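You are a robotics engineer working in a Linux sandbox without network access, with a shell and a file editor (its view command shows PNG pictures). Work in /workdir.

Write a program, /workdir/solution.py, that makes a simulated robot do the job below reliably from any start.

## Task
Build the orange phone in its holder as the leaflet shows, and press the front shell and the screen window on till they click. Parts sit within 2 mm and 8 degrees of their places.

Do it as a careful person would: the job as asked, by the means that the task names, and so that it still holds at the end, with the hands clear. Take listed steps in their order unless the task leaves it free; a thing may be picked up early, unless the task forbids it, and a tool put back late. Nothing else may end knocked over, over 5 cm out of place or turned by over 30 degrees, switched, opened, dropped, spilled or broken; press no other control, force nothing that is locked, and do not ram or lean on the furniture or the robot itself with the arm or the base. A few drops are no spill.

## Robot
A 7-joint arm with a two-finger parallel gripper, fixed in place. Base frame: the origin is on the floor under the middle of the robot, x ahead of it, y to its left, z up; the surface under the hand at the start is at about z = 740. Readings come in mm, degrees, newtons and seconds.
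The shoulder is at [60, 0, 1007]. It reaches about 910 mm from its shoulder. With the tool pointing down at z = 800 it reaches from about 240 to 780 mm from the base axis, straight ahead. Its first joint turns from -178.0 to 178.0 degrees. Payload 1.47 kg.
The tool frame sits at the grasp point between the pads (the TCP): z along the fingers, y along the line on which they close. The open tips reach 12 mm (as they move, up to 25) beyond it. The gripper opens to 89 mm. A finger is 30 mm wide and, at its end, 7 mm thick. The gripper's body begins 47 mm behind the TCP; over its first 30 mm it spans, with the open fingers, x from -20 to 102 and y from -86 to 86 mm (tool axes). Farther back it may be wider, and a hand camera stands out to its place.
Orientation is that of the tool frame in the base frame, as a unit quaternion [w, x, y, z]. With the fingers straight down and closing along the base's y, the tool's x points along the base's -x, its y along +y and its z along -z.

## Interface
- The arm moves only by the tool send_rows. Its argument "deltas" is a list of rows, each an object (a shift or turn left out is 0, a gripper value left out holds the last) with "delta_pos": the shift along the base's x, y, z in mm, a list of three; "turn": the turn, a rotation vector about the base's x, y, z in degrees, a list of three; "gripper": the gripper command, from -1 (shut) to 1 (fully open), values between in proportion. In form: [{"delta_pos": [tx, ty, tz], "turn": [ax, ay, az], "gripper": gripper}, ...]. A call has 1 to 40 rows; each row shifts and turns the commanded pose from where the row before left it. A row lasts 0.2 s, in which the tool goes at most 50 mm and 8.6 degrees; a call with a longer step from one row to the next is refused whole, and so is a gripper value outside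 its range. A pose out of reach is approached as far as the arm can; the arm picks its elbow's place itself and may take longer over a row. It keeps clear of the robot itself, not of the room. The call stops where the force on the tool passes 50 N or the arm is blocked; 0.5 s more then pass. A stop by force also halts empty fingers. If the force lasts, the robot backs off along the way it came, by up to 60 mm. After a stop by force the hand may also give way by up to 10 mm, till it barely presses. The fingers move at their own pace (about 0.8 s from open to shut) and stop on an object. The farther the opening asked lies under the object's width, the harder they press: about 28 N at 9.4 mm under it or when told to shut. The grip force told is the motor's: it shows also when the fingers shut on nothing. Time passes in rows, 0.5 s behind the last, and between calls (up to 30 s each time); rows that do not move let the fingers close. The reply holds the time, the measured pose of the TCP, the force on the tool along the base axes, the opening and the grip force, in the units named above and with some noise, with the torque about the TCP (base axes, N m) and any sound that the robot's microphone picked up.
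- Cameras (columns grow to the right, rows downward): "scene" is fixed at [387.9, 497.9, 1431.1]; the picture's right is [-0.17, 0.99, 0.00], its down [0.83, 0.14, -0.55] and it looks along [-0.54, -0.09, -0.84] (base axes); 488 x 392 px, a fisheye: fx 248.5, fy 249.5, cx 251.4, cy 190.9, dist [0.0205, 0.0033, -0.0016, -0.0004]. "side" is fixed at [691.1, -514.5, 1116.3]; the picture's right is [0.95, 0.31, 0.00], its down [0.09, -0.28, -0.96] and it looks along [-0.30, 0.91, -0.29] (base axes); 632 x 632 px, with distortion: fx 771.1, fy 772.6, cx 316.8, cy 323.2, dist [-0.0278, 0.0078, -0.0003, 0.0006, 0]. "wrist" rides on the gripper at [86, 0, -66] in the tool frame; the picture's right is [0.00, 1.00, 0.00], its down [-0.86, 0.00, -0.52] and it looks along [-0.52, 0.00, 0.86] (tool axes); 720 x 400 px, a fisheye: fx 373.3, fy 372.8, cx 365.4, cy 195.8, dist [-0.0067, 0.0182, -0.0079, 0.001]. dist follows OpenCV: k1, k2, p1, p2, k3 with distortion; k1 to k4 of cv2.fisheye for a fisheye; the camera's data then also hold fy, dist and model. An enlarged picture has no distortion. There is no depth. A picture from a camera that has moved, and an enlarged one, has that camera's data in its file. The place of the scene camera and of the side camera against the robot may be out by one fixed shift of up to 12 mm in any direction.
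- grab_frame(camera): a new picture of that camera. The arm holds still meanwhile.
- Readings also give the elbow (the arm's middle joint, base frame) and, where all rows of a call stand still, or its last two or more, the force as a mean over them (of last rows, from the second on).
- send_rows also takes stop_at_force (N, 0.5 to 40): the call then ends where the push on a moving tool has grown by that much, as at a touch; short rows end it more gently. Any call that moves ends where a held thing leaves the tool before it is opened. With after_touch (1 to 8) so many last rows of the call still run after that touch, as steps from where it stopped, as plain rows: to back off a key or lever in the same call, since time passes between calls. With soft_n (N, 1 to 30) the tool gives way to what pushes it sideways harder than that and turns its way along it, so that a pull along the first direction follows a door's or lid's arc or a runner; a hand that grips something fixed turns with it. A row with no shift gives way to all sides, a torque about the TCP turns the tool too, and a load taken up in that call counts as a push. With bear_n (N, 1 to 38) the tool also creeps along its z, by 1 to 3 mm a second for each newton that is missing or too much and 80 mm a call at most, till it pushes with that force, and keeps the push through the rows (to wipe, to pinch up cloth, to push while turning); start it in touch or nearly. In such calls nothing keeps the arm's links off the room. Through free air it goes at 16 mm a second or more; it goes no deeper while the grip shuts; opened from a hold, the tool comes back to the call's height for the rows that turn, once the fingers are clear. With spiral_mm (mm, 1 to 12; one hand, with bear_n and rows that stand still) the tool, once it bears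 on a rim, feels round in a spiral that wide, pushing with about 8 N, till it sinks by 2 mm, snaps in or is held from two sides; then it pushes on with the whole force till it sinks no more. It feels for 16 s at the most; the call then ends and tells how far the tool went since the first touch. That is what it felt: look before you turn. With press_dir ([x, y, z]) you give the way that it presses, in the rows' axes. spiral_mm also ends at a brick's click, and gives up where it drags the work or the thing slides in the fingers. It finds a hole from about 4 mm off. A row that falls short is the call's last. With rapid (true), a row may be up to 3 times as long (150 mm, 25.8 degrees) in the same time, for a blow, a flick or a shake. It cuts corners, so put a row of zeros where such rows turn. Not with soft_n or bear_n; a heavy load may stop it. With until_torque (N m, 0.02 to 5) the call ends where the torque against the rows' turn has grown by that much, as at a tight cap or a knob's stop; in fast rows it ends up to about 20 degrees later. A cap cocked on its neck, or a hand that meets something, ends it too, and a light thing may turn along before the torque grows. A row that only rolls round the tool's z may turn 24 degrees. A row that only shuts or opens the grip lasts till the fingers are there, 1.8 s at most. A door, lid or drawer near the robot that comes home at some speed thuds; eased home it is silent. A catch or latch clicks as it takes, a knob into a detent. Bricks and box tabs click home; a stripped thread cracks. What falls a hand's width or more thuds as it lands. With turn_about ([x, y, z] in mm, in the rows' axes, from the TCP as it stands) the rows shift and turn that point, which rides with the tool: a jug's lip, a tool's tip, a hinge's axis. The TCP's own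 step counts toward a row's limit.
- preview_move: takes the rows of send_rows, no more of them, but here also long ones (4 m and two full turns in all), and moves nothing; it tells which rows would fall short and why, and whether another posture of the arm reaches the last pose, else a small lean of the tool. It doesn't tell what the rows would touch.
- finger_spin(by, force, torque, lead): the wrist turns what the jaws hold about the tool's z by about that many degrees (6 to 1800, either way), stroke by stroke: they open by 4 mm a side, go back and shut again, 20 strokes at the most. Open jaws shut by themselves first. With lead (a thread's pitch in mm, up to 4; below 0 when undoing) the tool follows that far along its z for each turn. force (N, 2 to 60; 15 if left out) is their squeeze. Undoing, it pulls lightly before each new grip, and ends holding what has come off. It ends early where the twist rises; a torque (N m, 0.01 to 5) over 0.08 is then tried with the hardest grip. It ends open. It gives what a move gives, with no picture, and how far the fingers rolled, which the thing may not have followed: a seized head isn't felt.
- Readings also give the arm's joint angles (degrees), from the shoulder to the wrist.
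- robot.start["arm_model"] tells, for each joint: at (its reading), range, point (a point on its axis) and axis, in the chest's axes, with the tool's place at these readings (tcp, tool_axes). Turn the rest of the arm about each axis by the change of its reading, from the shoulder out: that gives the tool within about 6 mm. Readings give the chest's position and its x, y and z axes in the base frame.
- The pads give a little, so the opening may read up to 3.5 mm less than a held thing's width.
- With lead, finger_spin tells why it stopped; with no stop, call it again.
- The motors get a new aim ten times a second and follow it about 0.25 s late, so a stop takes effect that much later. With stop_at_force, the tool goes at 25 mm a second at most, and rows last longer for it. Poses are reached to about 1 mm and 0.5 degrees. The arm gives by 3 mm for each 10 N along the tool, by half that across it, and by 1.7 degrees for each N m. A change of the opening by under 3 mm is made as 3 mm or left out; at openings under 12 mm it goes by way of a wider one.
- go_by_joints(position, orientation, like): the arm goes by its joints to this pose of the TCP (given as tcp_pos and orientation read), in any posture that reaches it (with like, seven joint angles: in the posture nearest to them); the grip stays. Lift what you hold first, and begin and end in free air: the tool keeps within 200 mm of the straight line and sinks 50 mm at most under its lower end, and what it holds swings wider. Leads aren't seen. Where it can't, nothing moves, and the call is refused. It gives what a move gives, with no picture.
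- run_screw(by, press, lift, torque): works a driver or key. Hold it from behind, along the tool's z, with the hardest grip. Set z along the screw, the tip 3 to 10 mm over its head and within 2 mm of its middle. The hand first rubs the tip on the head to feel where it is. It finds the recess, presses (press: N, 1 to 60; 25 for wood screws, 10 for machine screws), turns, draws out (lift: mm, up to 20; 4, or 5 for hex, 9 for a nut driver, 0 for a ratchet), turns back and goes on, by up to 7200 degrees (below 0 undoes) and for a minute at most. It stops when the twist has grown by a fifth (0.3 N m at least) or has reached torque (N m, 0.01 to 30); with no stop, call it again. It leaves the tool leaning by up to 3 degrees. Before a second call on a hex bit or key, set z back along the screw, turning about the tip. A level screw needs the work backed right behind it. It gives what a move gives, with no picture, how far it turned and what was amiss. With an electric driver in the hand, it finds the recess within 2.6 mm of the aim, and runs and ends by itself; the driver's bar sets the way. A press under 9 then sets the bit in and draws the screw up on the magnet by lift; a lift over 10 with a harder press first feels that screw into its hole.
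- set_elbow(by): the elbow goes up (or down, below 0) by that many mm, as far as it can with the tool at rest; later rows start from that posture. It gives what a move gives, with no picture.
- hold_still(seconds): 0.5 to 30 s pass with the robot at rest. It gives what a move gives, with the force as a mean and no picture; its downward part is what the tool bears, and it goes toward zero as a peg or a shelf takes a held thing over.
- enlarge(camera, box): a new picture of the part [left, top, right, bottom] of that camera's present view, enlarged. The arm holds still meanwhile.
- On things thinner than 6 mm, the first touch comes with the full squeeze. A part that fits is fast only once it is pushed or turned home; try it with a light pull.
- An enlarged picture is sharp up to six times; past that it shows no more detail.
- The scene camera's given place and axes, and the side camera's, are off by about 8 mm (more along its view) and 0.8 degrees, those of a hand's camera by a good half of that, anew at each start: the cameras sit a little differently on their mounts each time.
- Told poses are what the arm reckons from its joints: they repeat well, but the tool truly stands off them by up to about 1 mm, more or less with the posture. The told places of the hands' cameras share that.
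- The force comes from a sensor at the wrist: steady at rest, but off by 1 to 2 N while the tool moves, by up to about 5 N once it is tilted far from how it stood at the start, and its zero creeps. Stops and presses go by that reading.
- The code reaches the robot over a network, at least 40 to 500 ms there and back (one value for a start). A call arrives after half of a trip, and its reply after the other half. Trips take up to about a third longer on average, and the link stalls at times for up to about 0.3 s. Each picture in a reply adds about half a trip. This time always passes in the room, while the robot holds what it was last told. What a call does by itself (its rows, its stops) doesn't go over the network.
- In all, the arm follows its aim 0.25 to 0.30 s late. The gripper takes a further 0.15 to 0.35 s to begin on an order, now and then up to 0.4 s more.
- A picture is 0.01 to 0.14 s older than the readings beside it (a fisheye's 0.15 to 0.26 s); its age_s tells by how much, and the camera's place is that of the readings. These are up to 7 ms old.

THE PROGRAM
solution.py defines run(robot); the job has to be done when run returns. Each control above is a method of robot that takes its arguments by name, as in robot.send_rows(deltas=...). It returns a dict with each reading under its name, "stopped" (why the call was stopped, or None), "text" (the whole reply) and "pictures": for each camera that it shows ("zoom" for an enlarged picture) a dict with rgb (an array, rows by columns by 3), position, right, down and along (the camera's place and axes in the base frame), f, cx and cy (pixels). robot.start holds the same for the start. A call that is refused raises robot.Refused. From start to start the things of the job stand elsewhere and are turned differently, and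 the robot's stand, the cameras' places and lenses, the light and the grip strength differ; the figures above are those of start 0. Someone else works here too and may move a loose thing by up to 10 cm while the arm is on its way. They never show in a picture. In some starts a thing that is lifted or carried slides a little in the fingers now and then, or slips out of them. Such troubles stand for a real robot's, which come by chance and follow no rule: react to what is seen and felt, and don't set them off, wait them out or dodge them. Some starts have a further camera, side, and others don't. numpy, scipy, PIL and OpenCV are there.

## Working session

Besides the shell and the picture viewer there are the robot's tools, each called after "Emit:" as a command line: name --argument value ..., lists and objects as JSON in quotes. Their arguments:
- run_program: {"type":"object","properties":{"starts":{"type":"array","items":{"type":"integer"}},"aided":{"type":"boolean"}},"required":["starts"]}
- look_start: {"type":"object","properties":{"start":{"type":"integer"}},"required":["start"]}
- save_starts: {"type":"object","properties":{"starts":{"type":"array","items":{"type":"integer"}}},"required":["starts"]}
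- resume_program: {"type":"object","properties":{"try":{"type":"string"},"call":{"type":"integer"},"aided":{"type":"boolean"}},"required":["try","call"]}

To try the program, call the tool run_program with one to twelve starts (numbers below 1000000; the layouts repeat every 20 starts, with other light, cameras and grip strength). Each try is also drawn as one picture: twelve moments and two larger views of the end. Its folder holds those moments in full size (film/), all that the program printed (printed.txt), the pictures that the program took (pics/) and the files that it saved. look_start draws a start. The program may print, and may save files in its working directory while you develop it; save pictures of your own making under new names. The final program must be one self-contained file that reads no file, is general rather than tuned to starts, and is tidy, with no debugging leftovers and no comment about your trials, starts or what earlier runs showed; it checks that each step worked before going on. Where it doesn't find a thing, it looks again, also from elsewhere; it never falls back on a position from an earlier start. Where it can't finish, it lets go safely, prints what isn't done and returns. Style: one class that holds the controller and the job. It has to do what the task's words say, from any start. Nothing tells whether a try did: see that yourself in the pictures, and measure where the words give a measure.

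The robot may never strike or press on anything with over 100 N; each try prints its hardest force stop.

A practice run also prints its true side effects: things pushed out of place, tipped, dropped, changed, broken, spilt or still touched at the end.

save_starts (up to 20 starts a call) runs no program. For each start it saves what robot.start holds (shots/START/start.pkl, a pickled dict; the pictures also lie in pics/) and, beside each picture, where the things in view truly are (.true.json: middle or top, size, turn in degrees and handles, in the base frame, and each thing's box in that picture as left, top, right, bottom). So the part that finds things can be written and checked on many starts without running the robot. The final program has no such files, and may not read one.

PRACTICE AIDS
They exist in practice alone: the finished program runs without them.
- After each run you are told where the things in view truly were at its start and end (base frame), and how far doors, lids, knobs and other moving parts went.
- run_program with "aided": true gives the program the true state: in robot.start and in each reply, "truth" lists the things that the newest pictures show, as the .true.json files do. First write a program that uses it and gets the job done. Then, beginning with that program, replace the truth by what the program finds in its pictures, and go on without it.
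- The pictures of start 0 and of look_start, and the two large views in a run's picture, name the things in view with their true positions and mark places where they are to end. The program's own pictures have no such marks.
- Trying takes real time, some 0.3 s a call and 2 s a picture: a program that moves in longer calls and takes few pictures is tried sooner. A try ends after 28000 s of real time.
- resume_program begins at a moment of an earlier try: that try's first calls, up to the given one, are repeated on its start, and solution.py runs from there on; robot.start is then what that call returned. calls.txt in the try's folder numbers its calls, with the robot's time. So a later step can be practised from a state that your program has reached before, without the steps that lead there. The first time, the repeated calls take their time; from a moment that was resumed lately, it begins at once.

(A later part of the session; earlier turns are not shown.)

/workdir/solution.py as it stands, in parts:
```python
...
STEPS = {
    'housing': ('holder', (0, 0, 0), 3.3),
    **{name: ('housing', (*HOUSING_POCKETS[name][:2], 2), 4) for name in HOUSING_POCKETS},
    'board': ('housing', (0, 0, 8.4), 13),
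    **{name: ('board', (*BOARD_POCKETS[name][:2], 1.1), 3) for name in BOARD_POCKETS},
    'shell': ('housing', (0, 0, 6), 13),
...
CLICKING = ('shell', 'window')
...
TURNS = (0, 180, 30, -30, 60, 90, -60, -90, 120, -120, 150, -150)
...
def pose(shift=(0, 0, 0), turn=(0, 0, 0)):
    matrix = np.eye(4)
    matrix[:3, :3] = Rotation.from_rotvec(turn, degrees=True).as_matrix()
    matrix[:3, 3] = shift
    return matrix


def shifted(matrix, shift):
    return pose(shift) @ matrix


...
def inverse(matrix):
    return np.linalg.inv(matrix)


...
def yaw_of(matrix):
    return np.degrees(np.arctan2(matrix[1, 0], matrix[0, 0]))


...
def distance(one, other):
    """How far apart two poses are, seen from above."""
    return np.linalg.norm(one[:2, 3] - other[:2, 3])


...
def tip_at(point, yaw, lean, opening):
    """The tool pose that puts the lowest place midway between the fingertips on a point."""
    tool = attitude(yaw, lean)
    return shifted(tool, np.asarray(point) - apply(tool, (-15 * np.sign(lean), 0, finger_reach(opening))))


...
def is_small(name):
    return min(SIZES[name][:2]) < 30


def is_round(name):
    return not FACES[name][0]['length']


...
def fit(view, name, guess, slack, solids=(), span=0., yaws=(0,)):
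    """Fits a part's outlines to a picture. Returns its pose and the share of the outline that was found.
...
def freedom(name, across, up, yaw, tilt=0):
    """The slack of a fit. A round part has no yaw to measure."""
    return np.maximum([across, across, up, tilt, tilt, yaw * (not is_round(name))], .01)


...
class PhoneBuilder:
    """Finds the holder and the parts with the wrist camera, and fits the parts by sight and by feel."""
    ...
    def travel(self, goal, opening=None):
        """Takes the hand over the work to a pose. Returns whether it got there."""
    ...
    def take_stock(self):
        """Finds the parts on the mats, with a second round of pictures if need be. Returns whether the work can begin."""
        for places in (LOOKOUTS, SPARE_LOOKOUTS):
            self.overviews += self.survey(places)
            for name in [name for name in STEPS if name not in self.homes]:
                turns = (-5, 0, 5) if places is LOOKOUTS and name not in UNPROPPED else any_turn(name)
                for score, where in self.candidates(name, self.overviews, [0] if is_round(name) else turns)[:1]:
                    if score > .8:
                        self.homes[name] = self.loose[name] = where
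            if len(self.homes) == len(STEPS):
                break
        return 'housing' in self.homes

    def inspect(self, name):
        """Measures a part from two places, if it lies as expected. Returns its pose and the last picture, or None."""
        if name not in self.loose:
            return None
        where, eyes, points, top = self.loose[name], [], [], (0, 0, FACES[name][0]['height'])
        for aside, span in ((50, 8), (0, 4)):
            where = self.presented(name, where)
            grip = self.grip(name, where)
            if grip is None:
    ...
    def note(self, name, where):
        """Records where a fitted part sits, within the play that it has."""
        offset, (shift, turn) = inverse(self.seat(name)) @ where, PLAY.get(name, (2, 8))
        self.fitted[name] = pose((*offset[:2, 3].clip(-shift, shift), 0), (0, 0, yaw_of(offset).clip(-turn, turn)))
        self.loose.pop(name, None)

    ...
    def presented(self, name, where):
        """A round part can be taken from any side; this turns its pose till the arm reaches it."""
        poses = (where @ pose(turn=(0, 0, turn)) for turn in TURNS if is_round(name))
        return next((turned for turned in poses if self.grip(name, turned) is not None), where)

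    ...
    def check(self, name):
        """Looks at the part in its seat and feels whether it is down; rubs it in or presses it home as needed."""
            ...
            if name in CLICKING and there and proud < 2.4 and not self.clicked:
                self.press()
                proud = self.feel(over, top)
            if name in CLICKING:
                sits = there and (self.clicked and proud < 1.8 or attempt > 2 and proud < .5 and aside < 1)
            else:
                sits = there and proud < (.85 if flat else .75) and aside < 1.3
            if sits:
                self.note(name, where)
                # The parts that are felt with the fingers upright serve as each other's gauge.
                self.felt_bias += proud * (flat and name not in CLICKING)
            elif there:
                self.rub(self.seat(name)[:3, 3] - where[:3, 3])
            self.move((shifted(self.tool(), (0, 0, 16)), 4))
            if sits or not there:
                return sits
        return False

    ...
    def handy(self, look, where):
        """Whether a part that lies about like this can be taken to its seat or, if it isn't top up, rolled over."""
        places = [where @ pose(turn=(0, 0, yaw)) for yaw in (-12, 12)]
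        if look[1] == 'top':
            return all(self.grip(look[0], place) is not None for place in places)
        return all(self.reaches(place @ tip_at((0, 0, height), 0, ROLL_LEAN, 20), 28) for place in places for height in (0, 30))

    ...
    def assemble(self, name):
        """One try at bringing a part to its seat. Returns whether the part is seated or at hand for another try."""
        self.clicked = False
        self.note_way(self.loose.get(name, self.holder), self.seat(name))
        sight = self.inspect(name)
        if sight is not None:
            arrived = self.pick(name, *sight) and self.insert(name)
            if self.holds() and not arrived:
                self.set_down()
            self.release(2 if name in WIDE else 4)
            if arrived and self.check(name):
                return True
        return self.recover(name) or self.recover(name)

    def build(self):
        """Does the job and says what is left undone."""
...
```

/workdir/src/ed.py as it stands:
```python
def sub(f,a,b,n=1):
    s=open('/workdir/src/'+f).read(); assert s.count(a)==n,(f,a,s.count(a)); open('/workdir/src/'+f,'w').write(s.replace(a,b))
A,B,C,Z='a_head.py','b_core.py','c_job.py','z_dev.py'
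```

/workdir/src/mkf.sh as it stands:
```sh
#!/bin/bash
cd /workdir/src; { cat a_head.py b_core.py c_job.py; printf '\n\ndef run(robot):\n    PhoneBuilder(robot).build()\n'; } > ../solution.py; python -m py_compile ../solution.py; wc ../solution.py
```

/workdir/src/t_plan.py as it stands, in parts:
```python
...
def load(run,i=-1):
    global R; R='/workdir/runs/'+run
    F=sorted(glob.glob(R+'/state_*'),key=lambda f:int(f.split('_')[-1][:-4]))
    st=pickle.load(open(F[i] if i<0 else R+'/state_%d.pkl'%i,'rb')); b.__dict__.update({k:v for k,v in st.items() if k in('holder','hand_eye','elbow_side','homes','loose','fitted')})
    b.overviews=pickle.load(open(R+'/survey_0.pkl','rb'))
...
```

View /workdir/v/a.png

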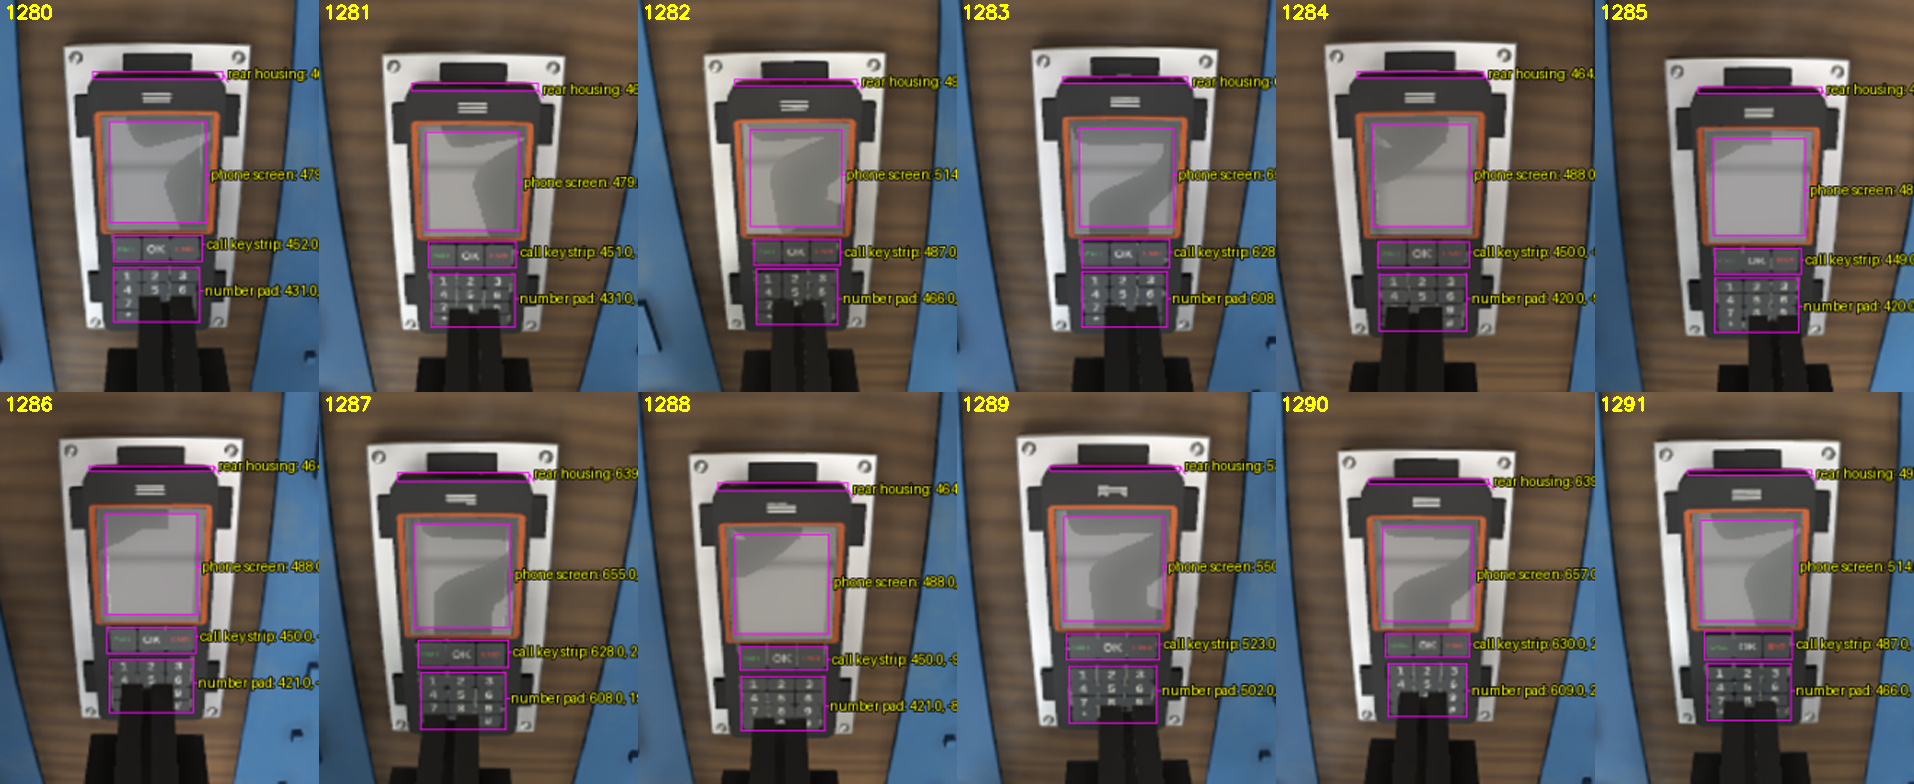

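```bash
cd /workdir; cat > thumbs.py <<'E'
import sys,glob,cv2,numpy as np
F=sorted(glob.glob('runs/%s*/pics/*_zoom.png'%sys.argv[1]),key=lambda s:int(s.split('/')[-1].split('_')[0]))
a,b,S=(int(x) for x in (sys.argv[2:]+['0','99999','120'][len(sys.argv)-2:]))
ims=[]
for f in F:
    n=int(f.split('/')[-1].split('_')[0])
    if a<=n<=b:
        im=cv2.resize(cv2.imread(f),(S,S),interpolation=cv2.INTER_AREA); cv2.putText(im,str(n),(2,12),0,.42,(0,255,255),1); ims.append(im)
c=1920//S
while len(ims)%c: ims.append(ims[0]*0)
cv2.imwrite('v/a.png',np.vstack([np.hstack(ims[i:i+c]) for i in range(0,len(ims),c)]))
E
for d in runs/041_*; do echo -n "$d $(grep -c enlarge $d/calls.txt); "; done; python thumbs.py 041_start1289
```

```text
runs/041_start1280 154; runs/041_start1281 159; runs/041_start1282 150; runs/041_start1283 187; runs/041_start1284 161; runs/041_start1285 150; runs/041_start1286 172; runs/041_start1287 150; runs/041_start1288 149; runs/041_start1289 214; runs/041_start1290 154; runs/041_start1291 154; 
```

View /workdir/v/a.png

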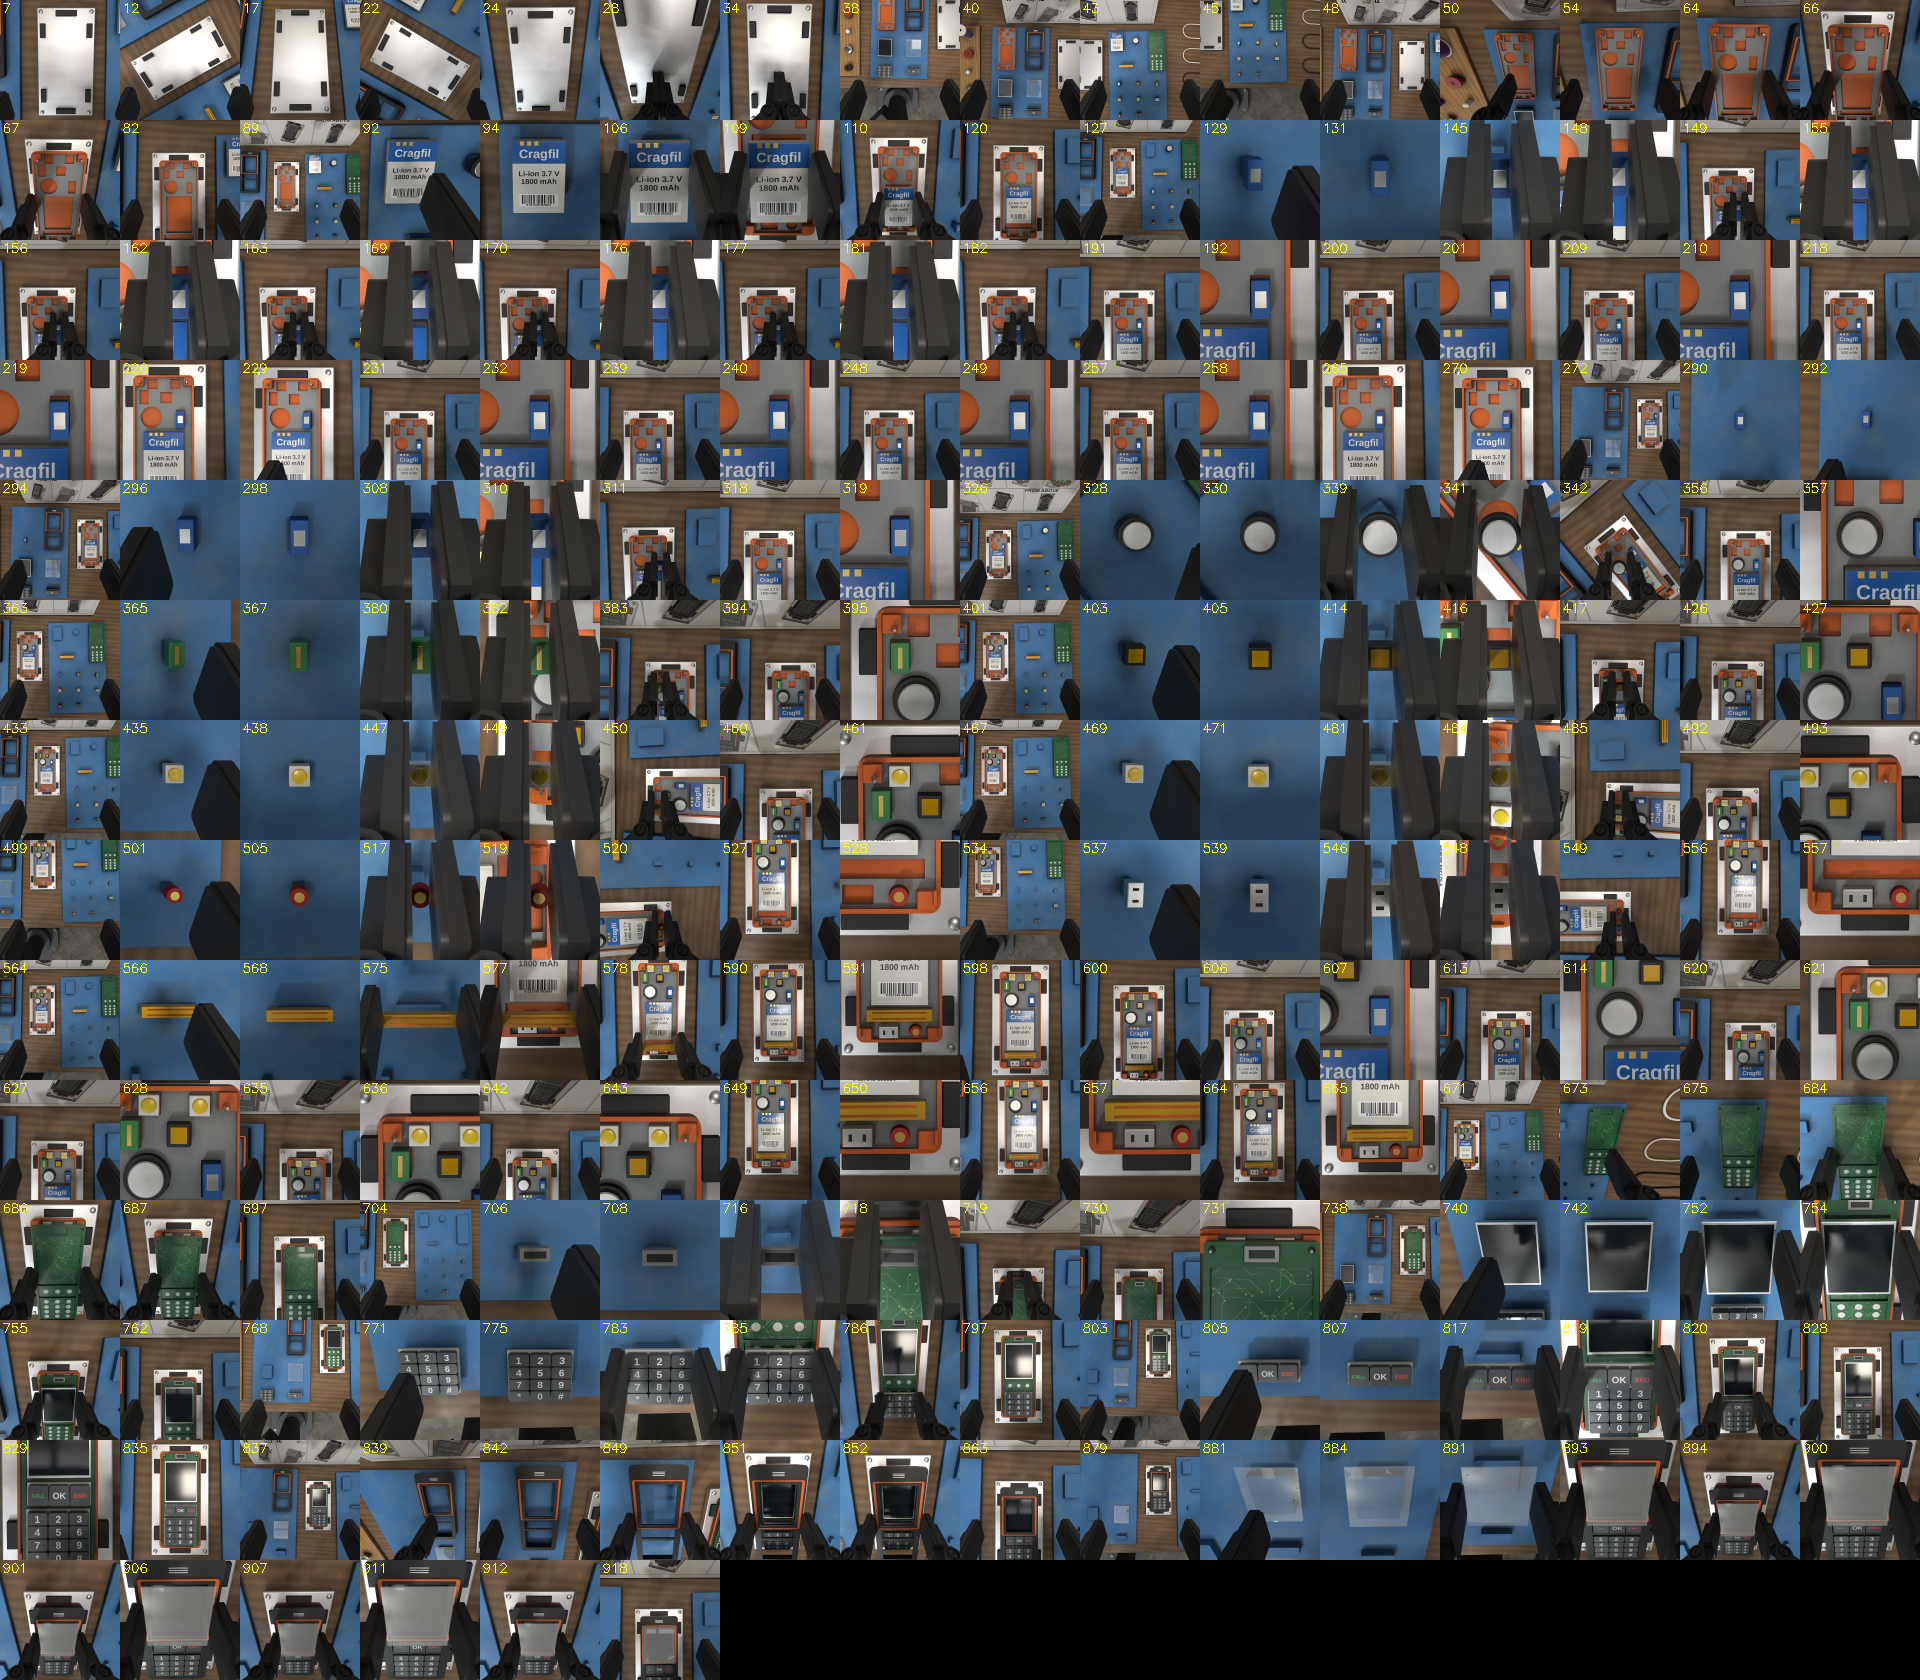

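```bash
cd /workdir/src; cat > /tmp/e.py <<'E'
from ed import *
sub(C,"""            if len(self.homes) == len(STEPS):
                break
        return 'housing' in self.homes
""","""            if len(self.homes) == len(STEPS):
                break
        for name in filter(is_round, self.homes):
            self.homes[name] = self.loose[name] = self.squared(self.homes[name])
        return 'housing' in self.homes

    def squared(self, where):
        \"\"\"A round part doesn't show how it is turned; this turns its pose the way that its neighbours lie.\"\"\"
        near = sorted((home for name, home in self.homes.items() if not is_round(name)), key=lambda home: distance(home, where))
        turns = [yaw_of(inverse(where) @ home) for home in near[:7]]
        return where @ pose(turn=(0, 0, np.median(turns or [0])))
""")
sub(C,"""        sight = self.inspect(name)
        if sight is not None:""","""        sight, trouble = self.inspect(name), 'is not where it lay'
        if sight is not None:""")
sub(C,"""            if arrived and self.check(name):
                return True
        return self.recover""","""            if arrived and self.check(name):
                return True
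            trouble = 'does not sit right' if arrived else 'did not reach its seat'
        print(f'The {name} {trouble}; looking for it.')
        return self.recover""")
sub(C,"""                self.note(name, where)
                # The parts""","""                self.note(name, where)
                if name in CLICKING and not self.clicked:
                    print(f'The {name} is down, but no click was heard.')
                # The parts""")
E
PYTHONPATH=. python /tmp/e.py; ./mkf.sh; cd ..; awk 'length>130 {print FILENAME": "FNR": "$0}' solution.py; cat > /tmp/t.py <<'E'
import glob,pickle
exec(open('/workdir/solution.py').read())
for d in sorted(glob.glob('/workdir/runs/03[34]_*')):
    st=sorted(glob.glob(d+'/state_*.pkl'),key=lambda s:int(s.split('_')[-1][:-4]))
    b=PhoneBuilder.__new__(PhoneBuilder); b.__dict__.update(pickle.load(open(st[0],'rb')))
    print(d[-9:],['%.1f'%(yaw_of(w)-yaw_of(b.holder)) for w in (b.homes['ringer'],b.squared(b.homes['ringer']),b.squared(b.homes['mouthpiece']),b.homes['board'])],
      [round(yaw_of(inverse(w)@b.presented(n,w))) if (b.fitted.update(housing=np.eye(4)) or 1) else 0 for n in('ringer','mouthpiece') for w in [b.squared(b.homes[n])]])
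E
python /tmp/t.py
```

```text
 1651 11656 89391 ../solution.py
solution.py: 316:         points += [(x, middle + y, z) for y in np.linspace(-thickness / 2, thickness / 2, int(thickness / 1.7)) for x, z in section]
solution.py: 1089:         where, found = fit(view, name, view['tool'] @ self.held, freedom(name, 3, 0, 3 * (not is_small(name))), view['fingers'], 4)
solution.py: 1431:                 tool = pinch @ pose(turn=(0, np.degrees(cant), 0)) @ tip_at((0, 0, low - width / 2 * abs(np.sin(cant))), 0, lean, width)
solution.py: 1530:             where = next((place for turn in TURNS for place in [where @ pose(turn=(0, 0, turn))] if self.handy(look, place)), where)
solution.py: 1538:             if not all(self.travel(shifted(where @ grip, (0, 0, height)), opening=max(width + 7, 14)) for height in (45, top + 8)):Traceback (most recent call last):
  File "/tmp/t.py", line 7, in <module>
    [round(yaw_of(inverse(w)@b.presented(n,w))) if (b.fitted.update(housing=np.eye(4)) or 1) else 0 for n in('ringer','mouthpiece') for w in [b.squared(b.homes[n])]])
                             ~~~~~~~~~~~^^^^^
  File "<string>", line 1117, in presented
  File "<string>", line 1117, in <genexpr>
  File "<string>", line 1110, in grip
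  File "<string>", line 1110, in <genexpr>
  File "<string>", line 779, in reaches
  File "<string>", line 754, in posture
AttributeError: 'PhoneBuilder' object has no attribute 'robot'
```

```bash
cd /workdir/src; cat > /tmp/e.py <<'E'
from ed import *
sub(A,"""        points += [(x, middle + y, z) for y in np.linspace(-thickness / 2, thickness / 2, int(thickness / 1.7)) for x, z in section]
""","""        layers = middle + np.linspace(-thickness / 2, thickness / 2, int(thickness / 1.7))
        points += [(x, y, z) for y in layers for x, z in section]
""")
sub(C,"""        where, found = fit(view, name, view['tool'] @ self.held, freedom(name, 3, 0, 3 * (not is_small(name))), view['fingers'], 4)
""","""        slack = freedom(name, 3, 0, 0 if is_small(name) else 3)
        where, found = fit(view, name, view['tool'] @ self.held, slack, view['fingers'], 4)
""")
sub(C,"""                tool = pinch @ pose(turn=(0, np.degrees(cant), 0)) @ tip_at((0, 0, low - width / 2 * abs(np.sin(cant))), 0, lean, width)
""","""                tips = tip_at((0, 0, low - width / 2 * abs(np.sin(cant))), 0, lean, width)
                tool = pinch @ pose(turn=(0, np.degrees(cant), 0)) @ tips
""")
sub(C,"""            where = next((place for turn in TURNS for place in [where @ pose(turn=(0, 0, turn))] if self.handy(look, place)), where)
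""","""            places = (where @ pose(turn=(0, 0, turn)) for turn in TURNS)
            where = next((place for place in places if self.handy(look, place)), where)
""")
sub(C,"""            if not all(self.travel(shifted(where @ grip, (0, 0, height)), opening=max(width + 7, 14)) for height in (45, top + 8)):
""","""            approach = [shifted(where @ grip, (0, 0, height)) for height in (45, top + 8)]
            if not all(self.travel(tool, opening=max(width + 7, 14)) for tool in approach):
""")
E
PYTHONPATH=. python /tmp/e.py; ./mkf.sh; cd ..; ls shots | head -3; cat > /tmp/t.py <<'E'
import glob,pickle,types
exec(open('/workdir/solution.py').read())
S=pickle.load(open(glob.glob('/workdir/shots/*/start.pkl')[0],'rb'))
for d in sorted(glob.glob('/workdir/runs/03[34]_*')):
    st=sorted(glob.glob(d+'/state_*.pkl'),key=lambda s:int(s.split('_')[-1][:-4]))
    b=PhoneBuilder.__new__(PhoneBuilder); b.__dict__.update(pickle.load(open(st[0],'rb'))); b.robot=types.SimpleNamespace(start=S)
    print(d[-9:],['%.1f'%(yaw_of(w)-yaw_of(b.holder)) for w in (b.homes['ringer'],b.squared(b.homes['ringer']),b.squared(b.homes['mouthpiece']),b.homes['board'])],
      [round(yaw_of(inverse(w)@b.presented(n,w))) if (b.fitted.update(housing=np.eye(4)) or 1) else 0 for n in('ringer','mouthpiece') for w in [b.squared(b.homes[n])]])
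E
python /tmp/t.py
```

```text
 1656 11676 89546 ../solution.py
0
1
10
start1140 ['-0.0', '0.6', '0.4', '0.6'] [0, 0]
start1141 ['-0.0', '-1.6', '-1.3', '-1.6'] [0, 0]
start1142 ['-0.0', '2.6', '3.0', '2.6'] [0, 0]
start1143 ['-0.0', '-1.7', '-1.5', '-1.6'] [0, 0]
start1144 ['-0.0', '4.7', '4.7', '5.1'] [0, 0]
start1145 ['-0.0', '-0.6', '-0.4', '-0.4'] [0, 0]
start1146 ['-0.0', '-0.6', '-0.4', '-0.5'] [0, 0]
start1147 ['-0.0', '-2.4', '-2.1', '-2.3'] [0, 0]
start1148 ['-0.0', '-0.1', '-0.0', '-0.0'] [0, 0]
start1149 ['-0.0', '0.8', '1.0', '1.1'] [0, 0]
start1150 ['-0.0', '-0.1', '0.0', '-0.1'] [0, 0]
start1151 ['-0.0', '2.7', '3.0', '2.7'] [0, 0]
start1152 ['-0.0', '-1.5', '-1.4', '-1.5'] [0, 0]
start1153 ['-0.0', '-0.1', '0.2', '-0.0'] [0, 0]
start1154 ['-0.0', '-5.1', '-4.9', '-5.1'] [0, 0]
start1155 ['-0.0', '-0.5', '-0.4', '-0.5'] [0, 0]
start1156 ['-0.0', '1.3', '1.4', '1.7'] [0, 0]
start1157 ['-0.0', '-2.0', '-1.7', '-1.9'] [0, 0]
start1158 ['-0.0', '0.9', '0.9', '1.3'] [0, 0]
start1159 ['-0.0', '-0.1', '-0.0', '-0.0'] [0, 0]
start1164 ['-0.0', '5.1', '4.9', '5.2'] [0, 0]
start1165 ['-0.0', '-0.7', '-0.5', '-0.5'] [0, 0]
start1166 ['-0.0', '-0.8', '-0.8', '-0.5'] [0, 0]
start1168 ['-0.0', '-0.1', '0.1', '0.1'] [0, 0]
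```

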